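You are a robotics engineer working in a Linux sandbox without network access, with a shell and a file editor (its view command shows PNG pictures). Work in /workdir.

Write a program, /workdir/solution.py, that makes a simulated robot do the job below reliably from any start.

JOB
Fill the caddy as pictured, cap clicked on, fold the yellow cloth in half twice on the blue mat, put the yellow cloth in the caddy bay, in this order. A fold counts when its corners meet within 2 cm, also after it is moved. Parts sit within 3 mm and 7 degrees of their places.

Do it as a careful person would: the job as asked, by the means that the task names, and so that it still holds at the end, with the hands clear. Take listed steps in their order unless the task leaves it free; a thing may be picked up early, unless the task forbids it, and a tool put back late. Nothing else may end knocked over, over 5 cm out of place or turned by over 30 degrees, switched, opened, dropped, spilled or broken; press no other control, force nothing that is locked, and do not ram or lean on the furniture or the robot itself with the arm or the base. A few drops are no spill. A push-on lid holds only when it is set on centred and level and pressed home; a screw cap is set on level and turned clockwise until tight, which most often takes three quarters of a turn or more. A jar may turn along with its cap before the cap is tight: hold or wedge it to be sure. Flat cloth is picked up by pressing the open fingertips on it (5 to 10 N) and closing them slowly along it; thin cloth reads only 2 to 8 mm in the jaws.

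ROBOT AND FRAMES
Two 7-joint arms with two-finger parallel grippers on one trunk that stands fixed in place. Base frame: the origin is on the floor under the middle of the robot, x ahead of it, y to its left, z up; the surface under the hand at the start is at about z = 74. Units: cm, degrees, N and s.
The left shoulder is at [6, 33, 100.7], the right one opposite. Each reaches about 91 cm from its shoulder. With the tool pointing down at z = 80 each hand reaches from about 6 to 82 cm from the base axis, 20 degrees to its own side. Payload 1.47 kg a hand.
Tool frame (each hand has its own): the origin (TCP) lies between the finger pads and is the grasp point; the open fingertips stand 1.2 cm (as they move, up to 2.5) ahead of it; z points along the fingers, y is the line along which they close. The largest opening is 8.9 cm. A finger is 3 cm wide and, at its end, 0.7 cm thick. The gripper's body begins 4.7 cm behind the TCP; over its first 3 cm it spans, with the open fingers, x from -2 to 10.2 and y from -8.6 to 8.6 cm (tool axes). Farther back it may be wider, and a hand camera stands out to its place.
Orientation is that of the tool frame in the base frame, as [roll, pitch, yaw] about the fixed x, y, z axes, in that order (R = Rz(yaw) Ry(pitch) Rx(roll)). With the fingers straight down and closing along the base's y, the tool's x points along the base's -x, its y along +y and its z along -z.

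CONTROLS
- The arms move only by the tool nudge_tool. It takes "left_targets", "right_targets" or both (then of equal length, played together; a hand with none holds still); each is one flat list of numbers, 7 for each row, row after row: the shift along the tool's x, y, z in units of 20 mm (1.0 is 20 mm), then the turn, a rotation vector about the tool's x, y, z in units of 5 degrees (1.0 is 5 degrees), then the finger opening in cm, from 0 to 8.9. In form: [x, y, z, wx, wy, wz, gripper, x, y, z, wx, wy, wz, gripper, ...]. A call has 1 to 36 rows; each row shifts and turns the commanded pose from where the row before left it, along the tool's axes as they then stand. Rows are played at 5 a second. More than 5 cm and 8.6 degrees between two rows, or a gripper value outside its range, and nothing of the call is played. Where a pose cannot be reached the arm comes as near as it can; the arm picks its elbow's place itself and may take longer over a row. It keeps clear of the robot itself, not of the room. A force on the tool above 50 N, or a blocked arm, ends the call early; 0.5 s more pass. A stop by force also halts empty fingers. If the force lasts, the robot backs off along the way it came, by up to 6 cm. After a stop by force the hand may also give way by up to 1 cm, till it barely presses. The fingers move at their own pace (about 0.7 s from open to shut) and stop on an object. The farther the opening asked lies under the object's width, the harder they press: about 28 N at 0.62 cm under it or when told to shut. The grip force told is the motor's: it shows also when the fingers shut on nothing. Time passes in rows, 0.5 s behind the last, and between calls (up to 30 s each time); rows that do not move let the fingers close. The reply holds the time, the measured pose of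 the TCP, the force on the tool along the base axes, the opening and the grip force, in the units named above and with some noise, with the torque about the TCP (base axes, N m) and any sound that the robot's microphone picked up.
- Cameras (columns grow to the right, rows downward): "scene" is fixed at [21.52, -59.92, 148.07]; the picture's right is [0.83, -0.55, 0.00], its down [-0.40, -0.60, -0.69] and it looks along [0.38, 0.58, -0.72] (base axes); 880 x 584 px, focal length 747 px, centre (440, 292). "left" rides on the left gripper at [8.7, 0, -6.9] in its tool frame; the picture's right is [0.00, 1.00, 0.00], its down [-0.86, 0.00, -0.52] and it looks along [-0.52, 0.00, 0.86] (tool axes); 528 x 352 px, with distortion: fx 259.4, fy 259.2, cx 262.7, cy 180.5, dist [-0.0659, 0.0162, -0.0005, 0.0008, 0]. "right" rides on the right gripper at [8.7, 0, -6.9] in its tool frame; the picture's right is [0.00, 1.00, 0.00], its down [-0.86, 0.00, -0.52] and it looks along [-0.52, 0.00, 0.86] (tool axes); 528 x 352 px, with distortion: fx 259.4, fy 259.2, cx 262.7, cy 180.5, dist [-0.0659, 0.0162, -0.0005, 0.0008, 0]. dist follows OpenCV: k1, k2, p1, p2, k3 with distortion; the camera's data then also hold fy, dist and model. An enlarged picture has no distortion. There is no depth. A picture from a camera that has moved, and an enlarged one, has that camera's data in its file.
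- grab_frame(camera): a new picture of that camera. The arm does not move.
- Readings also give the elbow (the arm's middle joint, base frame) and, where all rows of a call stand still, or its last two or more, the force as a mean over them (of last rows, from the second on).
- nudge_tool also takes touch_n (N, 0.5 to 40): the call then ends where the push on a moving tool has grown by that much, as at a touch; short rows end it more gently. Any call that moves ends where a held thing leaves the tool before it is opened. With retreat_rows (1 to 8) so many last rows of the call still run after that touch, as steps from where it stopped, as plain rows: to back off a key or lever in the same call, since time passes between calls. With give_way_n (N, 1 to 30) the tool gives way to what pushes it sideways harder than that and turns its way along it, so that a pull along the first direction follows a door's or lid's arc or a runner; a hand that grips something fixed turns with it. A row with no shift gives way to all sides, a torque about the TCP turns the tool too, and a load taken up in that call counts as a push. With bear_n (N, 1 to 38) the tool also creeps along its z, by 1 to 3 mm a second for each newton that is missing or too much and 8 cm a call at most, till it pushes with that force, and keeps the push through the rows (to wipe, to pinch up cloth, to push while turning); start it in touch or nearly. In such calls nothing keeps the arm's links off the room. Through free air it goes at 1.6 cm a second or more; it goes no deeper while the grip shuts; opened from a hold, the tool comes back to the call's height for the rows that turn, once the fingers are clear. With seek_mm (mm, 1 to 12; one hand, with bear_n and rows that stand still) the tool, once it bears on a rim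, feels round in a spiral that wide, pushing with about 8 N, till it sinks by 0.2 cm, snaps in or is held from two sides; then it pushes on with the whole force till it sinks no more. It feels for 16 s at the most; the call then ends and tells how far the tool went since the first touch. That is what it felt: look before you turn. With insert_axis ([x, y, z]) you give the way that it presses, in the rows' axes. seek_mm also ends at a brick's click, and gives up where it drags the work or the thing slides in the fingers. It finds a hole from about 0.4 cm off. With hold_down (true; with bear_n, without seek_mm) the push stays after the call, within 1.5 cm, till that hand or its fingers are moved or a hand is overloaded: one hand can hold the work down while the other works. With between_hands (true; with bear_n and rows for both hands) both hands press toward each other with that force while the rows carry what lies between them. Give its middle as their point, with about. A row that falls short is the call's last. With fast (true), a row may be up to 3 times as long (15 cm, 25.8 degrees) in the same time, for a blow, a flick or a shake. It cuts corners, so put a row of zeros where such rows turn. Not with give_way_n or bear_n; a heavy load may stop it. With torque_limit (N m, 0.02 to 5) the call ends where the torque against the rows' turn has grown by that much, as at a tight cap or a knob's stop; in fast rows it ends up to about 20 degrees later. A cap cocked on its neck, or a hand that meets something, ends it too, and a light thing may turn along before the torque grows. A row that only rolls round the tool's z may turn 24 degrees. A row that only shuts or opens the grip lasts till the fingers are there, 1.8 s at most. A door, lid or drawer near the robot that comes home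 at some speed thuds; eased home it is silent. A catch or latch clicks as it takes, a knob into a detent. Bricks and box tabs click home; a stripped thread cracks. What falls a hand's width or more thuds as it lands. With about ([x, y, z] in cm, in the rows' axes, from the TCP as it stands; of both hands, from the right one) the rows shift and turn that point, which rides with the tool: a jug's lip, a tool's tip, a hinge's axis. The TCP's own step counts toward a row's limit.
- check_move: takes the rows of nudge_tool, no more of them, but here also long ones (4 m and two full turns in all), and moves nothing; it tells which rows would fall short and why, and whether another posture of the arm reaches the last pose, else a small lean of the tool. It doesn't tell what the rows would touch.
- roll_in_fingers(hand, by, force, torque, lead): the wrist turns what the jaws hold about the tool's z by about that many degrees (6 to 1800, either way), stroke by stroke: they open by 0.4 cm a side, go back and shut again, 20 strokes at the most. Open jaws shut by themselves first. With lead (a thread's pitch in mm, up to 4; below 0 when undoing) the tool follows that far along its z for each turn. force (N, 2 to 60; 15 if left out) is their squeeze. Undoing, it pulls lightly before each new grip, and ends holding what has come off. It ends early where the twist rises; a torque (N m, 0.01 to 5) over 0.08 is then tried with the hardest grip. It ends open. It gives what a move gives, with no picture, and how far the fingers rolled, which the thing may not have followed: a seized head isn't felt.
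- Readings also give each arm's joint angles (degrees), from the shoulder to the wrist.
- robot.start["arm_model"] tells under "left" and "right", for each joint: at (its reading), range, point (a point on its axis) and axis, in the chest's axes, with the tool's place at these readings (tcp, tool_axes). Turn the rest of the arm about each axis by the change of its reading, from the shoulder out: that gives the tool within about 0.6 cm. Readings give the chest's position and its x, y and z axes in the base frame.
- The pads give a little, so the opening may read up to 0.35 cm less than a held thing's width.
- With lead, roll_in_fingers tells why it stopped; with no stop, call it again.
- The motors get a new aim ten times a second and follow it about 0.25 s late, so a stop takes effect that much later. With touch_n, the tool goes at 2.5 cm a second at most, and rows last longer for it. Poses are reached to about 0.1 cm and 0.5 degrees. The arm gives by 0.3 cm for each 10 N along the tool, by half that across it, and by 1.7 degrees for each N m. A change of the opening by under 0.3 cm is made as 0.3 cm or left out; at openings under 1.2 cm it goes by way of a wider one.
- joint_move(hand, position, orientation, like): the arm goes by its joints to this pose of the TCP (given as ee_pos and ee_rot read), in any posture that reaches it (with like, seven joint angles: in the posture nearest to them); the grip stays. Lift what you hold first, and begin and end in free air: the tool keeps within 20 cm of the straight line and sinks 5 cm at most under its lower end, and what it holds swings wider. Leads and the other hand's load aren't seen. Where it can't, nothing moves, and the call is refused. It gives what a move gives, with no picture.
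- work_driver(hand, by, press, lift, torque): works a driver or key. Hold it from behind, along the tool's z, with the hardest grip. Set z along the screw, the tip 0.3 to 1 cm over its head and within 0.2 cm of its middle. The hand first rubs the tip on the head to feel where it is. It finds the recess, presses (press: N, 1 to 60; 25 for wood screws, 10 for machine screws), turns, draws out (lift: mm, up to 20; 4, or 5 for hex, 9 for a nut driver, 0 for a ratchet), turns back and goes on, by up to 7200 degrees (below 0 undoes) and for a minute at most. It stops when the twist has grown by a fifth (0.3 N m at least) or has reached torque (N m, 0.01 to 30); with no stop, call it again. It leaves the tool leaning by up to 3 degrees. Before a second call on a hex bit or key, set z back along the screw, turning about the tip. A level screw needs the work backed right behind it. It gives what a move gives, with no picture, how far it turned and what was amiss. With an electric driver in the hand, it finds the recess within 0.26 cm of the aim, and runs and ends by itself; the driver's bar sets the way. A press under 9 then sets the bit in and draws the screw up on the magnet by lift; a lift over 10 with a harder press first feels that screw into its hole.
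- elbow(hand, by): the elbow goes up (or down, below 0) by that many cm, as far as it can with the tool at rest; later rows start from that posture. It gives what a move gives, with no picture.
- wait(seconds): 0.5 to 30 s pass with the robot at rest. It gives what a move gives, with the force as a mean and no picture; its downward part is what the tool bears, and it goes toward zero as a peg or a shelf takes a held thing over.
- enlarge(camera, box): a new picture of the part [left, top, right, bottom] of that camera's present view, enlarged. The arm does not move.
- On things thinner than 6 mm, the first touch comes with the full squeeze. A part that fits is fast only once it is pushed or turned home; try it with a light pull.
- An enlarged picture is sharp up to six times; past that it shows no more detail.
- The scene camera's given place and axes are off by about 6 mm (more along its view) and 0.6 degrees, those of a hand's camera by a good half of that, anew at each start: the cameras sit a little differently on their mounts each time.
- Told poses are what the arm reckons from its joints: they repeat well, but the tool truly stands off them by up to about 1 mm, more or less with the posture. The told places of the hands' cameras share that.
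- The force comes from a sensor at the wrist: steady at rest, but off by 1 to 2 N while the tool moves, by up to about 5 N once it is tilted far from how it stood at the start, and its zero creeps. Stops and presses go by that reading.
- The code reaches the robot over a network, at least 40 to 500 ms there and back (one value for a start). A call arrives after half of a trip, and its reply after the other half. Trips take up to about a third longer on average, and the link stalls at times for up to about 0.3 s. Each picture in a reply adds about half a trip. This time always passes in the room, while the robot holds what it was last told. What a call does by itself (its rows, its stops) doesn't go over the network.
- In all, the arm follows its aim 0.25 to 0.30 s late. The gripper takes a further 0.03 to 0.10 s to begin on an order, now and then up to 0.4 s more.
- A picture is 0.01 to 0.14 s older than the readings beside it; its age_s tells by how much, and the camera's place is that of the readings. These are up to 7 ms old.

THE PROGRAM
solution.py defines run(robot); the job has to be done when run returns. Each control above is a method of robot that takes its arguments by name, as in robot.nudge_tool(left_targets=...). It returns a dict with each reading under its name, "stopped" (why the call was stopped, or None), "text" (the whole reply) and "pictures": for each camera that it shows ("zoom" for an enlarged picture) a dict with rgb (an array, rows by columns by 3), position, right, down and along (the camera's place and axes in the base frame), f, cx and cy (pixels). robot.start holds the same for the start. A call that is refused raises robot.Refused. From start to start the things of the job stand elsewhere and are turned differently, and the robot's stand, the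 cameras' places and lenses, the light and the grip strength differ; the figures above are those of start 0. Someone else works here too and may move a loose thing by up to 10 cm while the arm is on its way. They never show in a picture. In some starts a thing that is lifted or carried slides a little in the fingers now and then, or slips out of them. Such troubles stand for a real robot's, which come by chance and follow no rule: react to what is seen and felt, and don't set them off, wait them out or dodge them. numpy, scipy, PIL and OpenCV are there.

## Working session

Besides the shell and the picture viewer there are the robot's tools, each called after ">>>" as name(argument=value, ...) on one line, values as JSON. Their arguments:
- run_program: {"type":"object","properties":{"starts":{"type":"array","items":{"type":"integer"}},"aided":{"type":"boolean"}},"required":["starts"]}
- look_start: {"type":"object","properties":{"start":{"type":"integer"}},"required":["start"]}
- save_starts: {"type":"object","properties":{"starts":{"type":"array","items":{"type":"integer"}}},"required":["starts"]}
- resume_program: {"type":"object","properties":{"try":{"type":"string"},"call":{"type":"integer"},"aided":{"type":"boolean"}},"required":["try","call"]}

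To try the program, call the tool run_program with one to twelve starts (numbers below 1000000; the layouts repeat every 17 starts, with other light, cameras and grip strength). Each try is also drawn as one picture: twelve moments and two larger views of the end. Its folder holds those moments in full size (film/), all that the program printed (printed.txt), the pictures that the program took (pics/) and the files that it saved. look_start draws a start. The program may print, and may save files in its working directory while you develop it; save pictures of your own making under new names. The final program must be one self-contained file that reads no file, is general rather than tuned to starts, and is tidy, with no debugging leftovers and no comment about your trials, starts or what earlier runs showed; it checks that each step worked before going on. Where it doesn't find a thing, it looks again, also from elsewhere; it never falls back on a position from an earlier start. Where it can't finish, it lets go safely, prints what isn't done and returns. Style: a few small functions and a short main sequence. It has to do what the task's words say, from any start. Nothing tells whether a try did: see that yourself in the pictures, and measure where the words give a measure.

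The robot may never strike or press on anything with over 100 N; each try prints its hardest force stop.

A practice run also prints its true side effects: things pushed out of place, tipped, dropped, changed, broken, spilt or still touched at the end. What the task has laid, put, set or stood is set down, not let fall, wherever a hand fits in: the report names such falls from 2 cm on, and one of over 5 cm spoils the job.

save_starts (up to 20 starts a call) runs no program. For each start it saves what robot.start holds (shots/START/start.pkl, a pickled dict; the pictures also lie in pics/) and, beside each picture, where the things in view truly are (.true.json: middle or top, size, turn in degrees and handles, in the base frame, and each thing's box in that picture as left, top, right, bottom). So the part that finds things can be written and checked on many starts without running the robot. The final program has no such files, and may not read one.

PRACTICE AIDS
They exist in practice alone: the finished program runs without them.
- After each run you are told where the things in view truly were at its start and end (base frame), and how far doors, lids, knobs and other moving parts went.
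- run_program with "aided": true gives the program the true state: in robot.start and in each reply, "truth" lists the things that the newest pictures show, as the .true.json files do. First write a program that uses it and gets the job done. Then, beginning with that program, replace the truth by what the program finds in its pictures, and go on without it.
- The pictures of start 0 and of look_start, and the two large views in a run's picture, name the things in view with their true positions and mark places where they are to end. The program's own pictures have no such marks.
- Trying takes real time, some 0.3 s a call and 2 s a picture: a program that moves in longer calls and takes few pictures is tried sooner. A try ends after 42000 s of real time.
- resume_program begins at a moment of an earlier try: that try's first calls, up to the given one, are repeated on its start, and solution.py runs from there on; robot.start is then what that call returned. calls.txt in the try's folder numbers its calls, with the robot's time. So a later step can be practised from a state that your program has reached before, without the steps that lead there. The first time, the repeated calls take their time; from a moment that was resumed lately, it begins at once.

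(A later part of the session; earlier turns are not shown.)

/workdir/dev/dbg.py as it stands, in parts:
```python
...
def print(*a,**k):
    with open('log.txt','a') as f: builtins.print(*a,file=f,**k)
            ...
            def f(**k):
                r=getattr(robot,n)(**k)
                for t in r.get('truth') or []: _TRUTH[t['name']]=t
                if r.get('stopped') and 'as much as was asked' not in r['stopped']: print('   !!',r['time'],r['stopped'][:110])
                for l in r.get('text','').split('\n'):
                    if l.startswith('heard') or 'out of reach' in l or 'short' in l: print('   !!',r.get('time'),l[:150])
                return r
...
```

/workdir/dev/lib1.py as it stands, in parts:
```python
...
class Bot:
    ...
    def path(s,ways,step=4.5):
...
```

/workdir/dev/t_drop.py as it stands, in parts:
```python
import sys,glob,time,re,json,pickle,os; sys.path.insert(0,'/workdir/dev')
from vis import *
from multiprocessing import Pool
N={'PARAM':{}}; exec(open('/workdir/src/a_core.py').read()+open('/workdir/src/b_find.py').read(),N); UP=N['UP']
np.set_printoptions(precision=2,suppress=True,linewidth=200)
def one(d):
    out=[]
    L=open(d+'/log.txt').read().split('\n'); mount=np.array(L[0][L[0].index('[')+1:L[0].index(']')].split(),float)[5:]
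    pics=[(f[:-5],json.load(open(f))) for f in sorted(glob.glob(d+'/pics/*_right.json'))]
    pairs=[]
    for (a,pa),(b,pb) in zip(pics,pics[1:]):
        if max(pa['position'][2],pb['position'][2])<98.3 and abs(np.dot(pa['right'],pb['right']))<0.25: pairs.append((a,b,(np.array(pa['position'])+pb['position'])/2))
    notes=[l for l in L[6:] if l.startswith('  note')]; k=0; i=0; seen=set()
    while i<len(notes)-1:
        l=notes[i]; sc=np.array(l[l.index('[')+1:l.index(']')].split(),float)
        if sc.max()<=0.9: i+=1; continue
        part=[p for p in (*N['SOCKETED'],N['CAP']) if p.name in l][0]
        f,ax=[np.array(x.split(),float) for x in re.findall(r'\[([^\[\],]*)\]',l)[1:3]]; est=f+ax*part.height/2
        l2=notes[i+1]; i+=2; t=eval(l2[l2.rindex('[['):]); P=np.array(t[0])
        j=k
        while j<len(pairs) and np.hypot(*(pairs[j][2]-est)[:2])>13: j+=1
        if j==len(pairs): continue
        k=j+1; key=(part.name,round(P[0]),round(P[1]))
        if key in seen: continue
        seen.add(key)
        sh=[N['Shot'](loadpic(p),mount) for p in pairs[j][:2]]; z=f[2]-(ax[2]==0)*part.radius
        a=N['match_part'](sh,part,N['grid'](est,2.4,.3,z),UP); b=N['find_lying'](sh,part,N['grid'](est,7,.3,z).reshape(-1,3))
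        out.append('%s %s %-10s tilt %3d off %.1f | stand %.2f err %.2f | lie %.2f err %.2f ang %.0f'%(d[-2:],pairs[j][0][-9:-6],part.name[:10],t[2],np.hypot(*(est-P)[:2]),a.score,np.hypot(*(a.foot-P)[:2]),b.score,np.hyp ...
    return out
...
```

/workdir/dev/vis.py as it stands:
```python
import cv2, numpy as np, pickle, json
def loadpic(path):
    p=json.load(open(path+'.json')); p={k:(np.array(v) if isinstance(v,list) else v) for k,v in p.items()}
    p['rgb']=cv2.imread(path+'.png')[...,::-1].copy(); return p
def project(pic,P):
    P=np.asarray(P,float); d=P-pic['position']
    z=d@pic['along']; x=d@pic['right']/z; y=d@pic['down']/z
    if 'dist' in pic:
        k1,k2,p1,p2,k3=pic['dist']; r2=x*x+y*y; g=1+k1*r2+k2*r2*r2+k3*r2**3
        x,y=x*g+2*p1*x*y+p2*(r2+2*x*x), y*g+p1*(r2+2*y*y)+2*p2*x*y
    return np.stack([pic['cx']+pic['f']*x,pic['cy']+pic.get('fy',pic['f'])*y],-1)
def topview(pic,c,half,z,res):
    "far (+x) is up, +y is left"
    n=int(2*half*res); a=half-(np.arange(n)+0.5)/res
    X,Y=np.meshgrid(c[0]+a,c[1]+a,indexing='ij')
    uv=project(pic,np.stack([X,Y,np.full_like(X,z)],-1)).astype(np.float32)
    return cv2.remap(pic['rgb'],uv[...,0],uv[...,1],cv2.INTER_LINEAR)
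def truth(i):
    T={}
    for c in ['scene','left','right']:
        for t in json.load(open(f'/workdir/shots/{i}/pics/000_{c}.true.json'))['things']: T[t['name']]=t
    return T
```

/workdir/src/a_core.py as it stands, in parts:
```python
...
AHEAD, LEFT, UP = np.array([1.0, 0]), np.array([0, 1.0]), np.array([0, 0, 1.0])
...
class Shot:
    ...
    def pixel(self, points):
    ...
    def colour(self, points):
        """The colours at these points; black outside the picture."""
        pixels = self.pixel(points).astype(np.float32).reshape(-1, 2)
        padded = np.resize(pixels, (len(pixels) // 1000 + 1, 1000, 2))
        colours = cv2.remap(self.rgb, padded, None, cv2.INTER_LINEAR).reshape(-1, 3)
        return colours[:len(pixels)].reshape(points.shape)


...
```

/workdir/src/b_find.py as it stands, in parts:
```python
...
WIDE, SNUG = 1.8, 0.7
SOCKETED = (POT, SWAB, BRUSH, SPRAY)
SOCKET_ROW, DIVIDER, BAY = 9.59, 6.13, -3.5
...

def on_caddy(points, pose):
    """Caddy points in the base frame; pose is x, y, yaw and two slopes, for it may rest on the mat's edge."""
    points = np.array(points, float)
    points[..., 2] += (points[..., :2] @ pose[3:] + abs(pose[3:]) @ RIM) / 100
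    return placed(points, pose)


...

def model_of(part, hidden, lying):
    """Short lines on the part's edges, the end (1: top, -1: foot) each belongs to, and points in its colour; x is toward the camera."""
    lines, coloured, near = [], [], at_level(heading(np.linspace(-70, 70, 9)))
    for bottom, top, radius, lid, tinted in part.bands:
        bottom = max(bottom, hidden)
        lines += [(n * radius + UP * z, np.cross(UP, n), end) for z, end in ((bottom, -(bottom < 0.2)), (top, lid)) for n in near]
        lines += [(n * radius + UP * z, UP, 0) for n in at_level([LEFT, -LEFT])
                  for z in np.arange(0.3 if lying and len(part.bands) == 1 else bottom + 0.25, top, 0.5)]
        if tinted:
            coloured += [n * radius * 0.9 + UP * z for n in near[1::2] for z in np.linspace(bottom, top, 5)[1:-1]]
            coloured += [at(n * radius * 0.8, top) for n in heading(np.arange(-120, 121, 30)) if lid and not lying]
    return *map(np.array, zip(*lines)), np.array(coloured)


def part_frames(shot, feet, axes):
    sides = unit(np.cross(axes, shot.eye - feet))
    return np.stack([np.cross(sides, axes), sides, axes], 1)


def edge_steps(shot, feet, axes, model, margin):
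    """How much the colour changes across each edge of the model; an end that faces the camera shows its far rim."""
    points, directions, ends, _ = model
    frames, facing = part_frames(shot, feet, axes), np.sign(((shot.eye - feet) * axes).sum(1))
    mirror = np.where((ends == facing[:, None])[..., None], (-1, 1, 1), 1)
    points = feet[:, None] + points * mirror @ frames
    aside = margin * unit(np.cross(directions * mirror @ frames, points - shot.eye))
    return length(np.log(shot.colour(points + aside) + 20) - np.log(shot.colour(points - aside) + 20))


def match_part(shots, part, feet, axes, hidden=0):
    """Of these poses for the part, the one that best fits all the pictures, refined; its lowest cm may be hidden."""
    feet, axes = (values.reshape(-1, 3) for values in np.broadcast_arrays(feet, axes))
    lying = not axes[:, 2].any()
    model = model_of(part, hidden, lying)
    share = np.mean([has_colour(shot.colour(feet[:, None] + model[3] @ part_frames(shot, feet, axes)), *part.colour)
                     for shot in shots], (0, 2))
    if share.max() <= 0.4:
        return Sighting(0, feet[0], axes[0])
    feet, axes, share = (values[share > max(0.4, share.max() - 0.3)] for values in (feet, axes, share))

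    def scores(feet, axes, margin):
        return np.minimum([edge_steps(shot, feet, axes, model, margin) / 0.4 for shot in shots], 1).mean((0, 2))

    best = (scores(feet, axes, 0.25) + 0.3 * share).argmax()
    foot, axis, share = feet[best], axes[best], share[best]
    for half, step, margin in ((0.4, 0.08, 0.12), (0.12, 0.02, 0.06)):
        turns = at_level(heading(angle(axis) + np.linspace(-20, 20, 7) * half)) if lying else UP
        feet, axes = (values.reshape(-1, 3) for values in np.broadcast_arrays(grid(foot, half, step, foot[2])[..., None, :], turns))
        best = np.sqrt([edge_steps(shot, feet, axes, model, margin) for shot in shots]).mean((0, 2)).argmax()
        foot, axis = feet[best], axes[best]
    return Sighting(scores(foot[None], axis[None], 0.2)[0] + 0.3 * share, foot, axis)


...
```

```bash
cd /workdir; cat > tmp/t2.py <<'E'
import sys,glob,time,re,json; sys.path.insert(0,'/workdir/dev')
from vis import *
N={'PARAM':{}}; exec(open('/workdir/src/a_core.py').read()+open('/workdir/src/b_find.py').read(),N); UP=N['UP']
tiles=[]
for k,n in ((19,364),(25,370),(27,353)):
    d=f'/workdir/runs/044_start{k}'; L=open(d+'/log.txt').read().split('\n'); mount=np.array(L[0][L[0].index('[')+1:L[0].index(']')].split(),float)[5:]
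    fs=[f[:-5] for f in sorted(glob.glob(d+'/pics/*_right.json')) if int(f[-14:-11])>=n][:2]
    sh=[N['Shot'](loadpic(f),mount) for f in fs]; part=N['SPRAY']
    a=N['match_part'](sh,part,N['grid']((sh[0].eye+sh[1].eye)/2,12,.3,74),UP); print(a)
    m=N['model_of'](part,0,False)
    for s in sh:
        fr=N['part_frames'](s,a.foot[None],UP[None]); pts=a.foot+m[0]*np.where((m[2]==1)[:,None],(-1,1,1),1)@fr[0]
        st=N['edge_steps'](s,a.foot[None],UP[None],m,0.2)[0]
        c=s.pixel(a.foot+UP*5).astype(int); im=cv2.resize(np.pad(s.rgb.astype(np.uint8),((90,90),(90,90),(0,0)))[c[1]:c[1]+180,c[0]:c[0]+180,::-1],None,fx=2,fy=2)
        for p,v in zip(s.pixel(pts),st): cv2.circle(im,tuple(((p-c+90)*2).astype(int).tolist()),2,(0,255,0) if v>0.3 else (0,0,255),-1)
        tiles.append(im)
cv2.imwrite('/workdir/tmp/v.png',np.vstack([np.hstack(tiles[::2]),np.hstack(tiles[1::2])]))
E
python3 tmp/t2.py
```

```text
Sighting(score=np.float64(0.9917382673783736), foot=array([ 54.40093, -34.47396,  74.     ]), axis=array([0., 0., 1.]))
Sighting(score=np.float64(0.9384113615209406), foot=array([ 59.956972, -42.605237,  74.      ]), axis=array([0., 0., 1.]))
Sighting(score=np.float64(0.989692916653373), foot=array([ 46.6825775, -29.6473915,  74.       ]), axis=array([0., 0., 1.]))
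```

View /workdir/tmp/v.png

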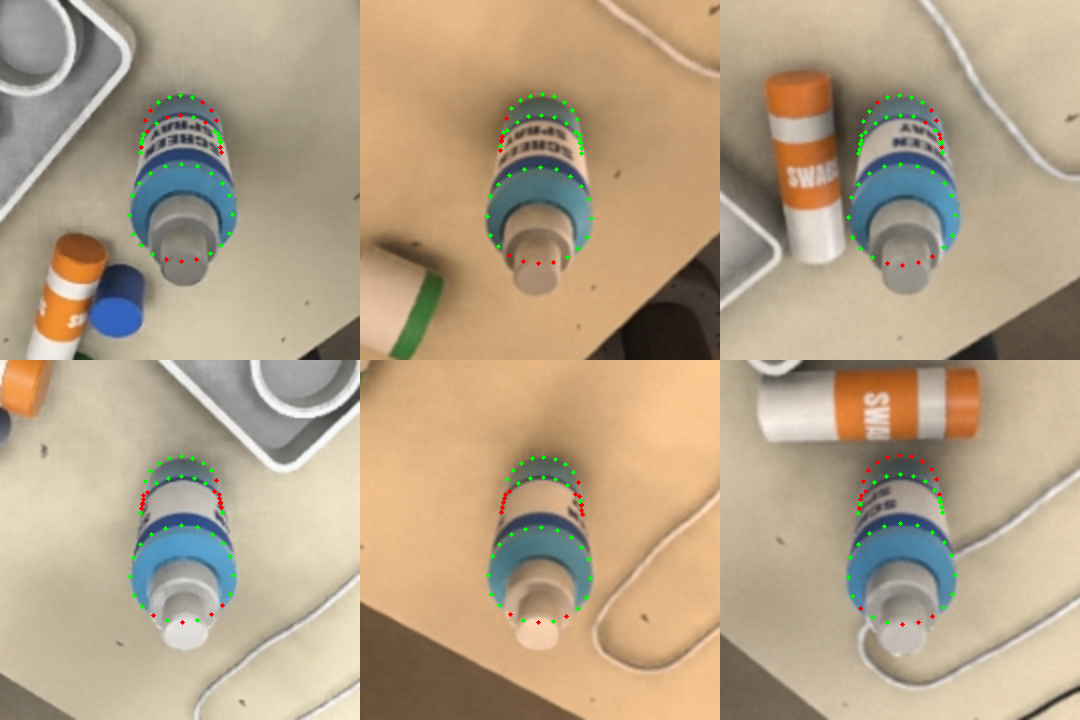

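```bash
cd /workdir; cat > tmp/t3.py <<'E'
import sys,glob,time,re,json; sys.path.insert(0,'/workdir/dev')
from vis import *
N={'PARAM':{}}; exec(open('/workdir/src/a_core.py').read()+open('/workdir/src/b_find.py').read(),N); UP=N['UP']
np.set_printoptions(precision=2,suppress=True,linewidth=200)
for d in sorted(glob.glob('/workdir/runs/04[34]_*')):
    L=open(d+'/log.txt').read().split('\n'); v=np.array(L[0][L[0].index('[')+1:L[0].index(']')].split(),float); mount=v[5:]
    sh=[N['Shot'](loadpic(f[:-5]),mount) for f in sorted(glob.glob(d+'/pics/*_right.json'))[1:7]]
    W=[np.median(s.colour(N['on_caddy'](N['grid']((0,-3.5),6,1,74.4),v[:5])).reshape(-1,3),0) for s in sh[3:]]; w=np.median(W,0); g=w.mean()/w
    out=[]
    for l,part in zip(L[1:6],(*N['SOCKETED'],N['CAP'])):
        try: P=np.array(eval(l[l.rindex('[['):])[0]); 
        except Exception: continue
        foot=np.r_[P[:2],74.]; m=N['model_of'](part,0,False)
        c=np.concatenate([s.colour(foot+m[3]@N['part_frames'](s,foot[None],UP[None])[0]) for s in sh[:3]]); c=c[c.sum(1)>0]
        for gg in (1,g):
            h=cv2.cvtColor((c*gg).astype(np.float32)[None],cv2.COLOR_RGB2HSV)[0]
            out.append('%3.0f/%.2f'%(part.colour[0]+np.median(N['wrap'](h[:,0]-part.colour[0])),np.percentile(h[:,1],35)))
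        out.append('|')
    print(d[-11:].replace('start',''),w.round().astype(int),*out)
E
python3 tmp/t3.py
```

```text
043_11 [181 183 179] 131/0.45 132/0.44 |  26/0.57  25/0.56 | 374/0.44 372/0.43 | 202/0.36 204/0.36 | 222/0.39 224/0.39 |
043_12 [214 206 195] 128/0.48 133/0.50 |  26/0.60  26/0.57 | 373/0.54 372/0.50 | 199/0.27 203/0.33 | 224/0.36 224/0.41 |
043_15 [254 254 251] 130/0.47 131/0.47 |  27/0.67  27/0.66 | 373/0.51 372/0.51 | 200/0.36 201/0.37 | 223/0.28 223/0.28 |
043_16 [213 214 205] 128/0.48 131/0.48 |  28/0.62  27/0.61 | 370/0.61 369/0.59 | 198/0.26 202/0.29 | 222/0.29 224/0.31 |
043_22 [177 179 169] 128/0.47 132/0.47 |  27/0.59  26/0.57 | 373/0.54 371/0.51 | 199/0.37 205/0.40 | 220/0.40 222/0.42 |
043_24 [246 252 242] 129/0.50 131/0.49 |  29/0.61  27/0.61 | 375/0.52 373/0.51 | 197/0.39 201/0.40 | 217/0.28 222/0.30 |
043_26 [179 182 177] 132/0.49 134/0.48 |  27/0.60  26/0.60 | 370/0.56 369/0.56 | 201/0.30 204/0.31 | 222/0.41 224/0.41 |
043_28 [230 232 226] 132/0.48 134/0.47 |  28/0.63  27/0.62 | 374/0.49 372/0.48 | 199/0.37 202/0.38 | 220/0.40 222/0.41 |
/043_3 [225 212 195] 122/0.43 133/0.44 |  26/0.72  27/0.68 | 374/0.56 372/0.49 | 197/0.25 203/0.35 | 222/0.34 222/0.43 |
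043_30 [205 206 195] 128/0.45 131/0.44 |  28/0.53  26/0.50 | 378/0.47 375/0.44 | 198/0.32 204/0.35 | 220/0.39 223/0.42 |
043_31 [220 205 189] 116/0.44 129/0.42 |  25/0.66  26/0.60 | 372/0.61 371/0.54 | 198/0.16 204/0.21 | 229/0.18 225/0.28 |
/043_8 [213 212 197] 125/0.43 132/0.44 |  27/0.56  25/0.53 | 376/0.52 374/0.48 | 196/0.30 203/0.36 | 220/0.37 223/0.42 |
044_17 [252 245 232] 127/0.47 132/0.48 |  27/0.56  27/0.52 | 373/0.58 371/0.55 | 199/0.44 203/0.49 | 222/0.32 223/0.37 |
044_18 [217 208 200] 127/0.43 133/0.45 |  25/0.67  26/0.64 | 371/0.58 370/0.54 | 202/0.39 204/0.44 | 227/0.31 225/0.37 |
044_19 [226 225 224] 133/0.43 133/0.43 |  28/0.55  28/0.54 | 373/0.50 372/0.50 | 202/0.33 203/0.34 | 222/0.32 222/0.32 |
044_20 [192 192 178] 126/0.44 132/0.43 |  27/0.63  26/0.60 | 375/0.54 372/0.50 | 197/0.25 203/0.31 | 220/0.36 223/0.40 |
044_21 [204 203 197] 132/0.42 135/0.42 |  27/0.66  27/0.65 | 370/0.61 369/0.59 | 200/0.41 202/0.43 | 220/0.40 222/0.42 |
044_23 [225 215 198] 121/0.44 130/0.46 |  26/0.65  26/0.60 | 379/0.48 376/0.41 | 197/0.14 204/0.18 | 223/0.29 223/0.38 |
044_25 [219 185 154] 107/0.51 130/0.46 |  23/0.73  26/0.61 | 375/0.67 374/0.53 | 185/0.22 203/0.34 | 238/0.17 224/0.37 |
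044_27 [210 202 194] 130/0.44 136/0.46 |  25/0.64  25/0.61 | 371/0.54 370/0.51 | 201/0.34 204/0.39 | 222/0.45 222/0.49 |
044_29 [244 241 223] 129/0.50 134/0.51 |  28/0.58  27/0.54 | 374/0.55 372/0.51 | 196/0.31 203/0.37 | 221/0.31 224/0.37 |
044_33 [206 214 212] 133/0.49 132/0.48 |  29/0.63  27/0.64 | 370/0.54 369/0.55 | 201/0.32 202/0.30 | 221/0.33 224/0.31 |
/044_5 [192 187 178] 129/0.47 134/0.49 |  26/0.59  26/0.55 | 373/0.53 371/0.49 | 200/0.31 204/0.36 | 221/0.40 222/0.44 |
/044_7 [236 232 221] 129/0.50 133/0.51 |  27/0.69  27/0.66 | 373/0.57 372/0.54 | 199/0.38 203/0.42 | 221/0.37 222/0.41 |
```

```bash
cd /workdir; ls runs/044_start17/pics/*.png | sed 's/.*\///' | tr '\n' ' ' | cut -c1-600; python3 - <<'E'
import cv2,numpy as np,glob
def nxt(k,n,i=0): return cv2.imread([f for f in sorted(glob.glob(f'runs/044_start{k}/pics/*_right.png')) if int(f[-13:-10])>=n][i])
a=[nxt(17,378),nxt(17,378,1),nxt(17,40),nxt(19,40)]
cv2.imwrite('tmp/v.png',np.vstack([np.hstack(a[:2]),np.hstack(a[2:])]))
E
```

```text
000_left.png 000_right.png 000_scene.png 005_right.png 007_right.png 010_right.png 012_right.png 015_right.png 017_right.png 020_right.png 022_right.png 025_right.png 027_right.png 038_right.png 041_right.png 043_right.png 046_right.png 049_right.png 051_right.png 055_right.png 057_right.png 060_right.png 062_right.png 065_right.png 067_right.png 070_right.png 072_right.png 082_right.png 085_right.png 087_right.png 090_right.png 092_right.png 095_right.png 097_right.png 109_right.png 111_right.png 114_right.png 116_right.png 127_right.png 129_right.png 132_right.png 134_right.png 136_right.png
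```

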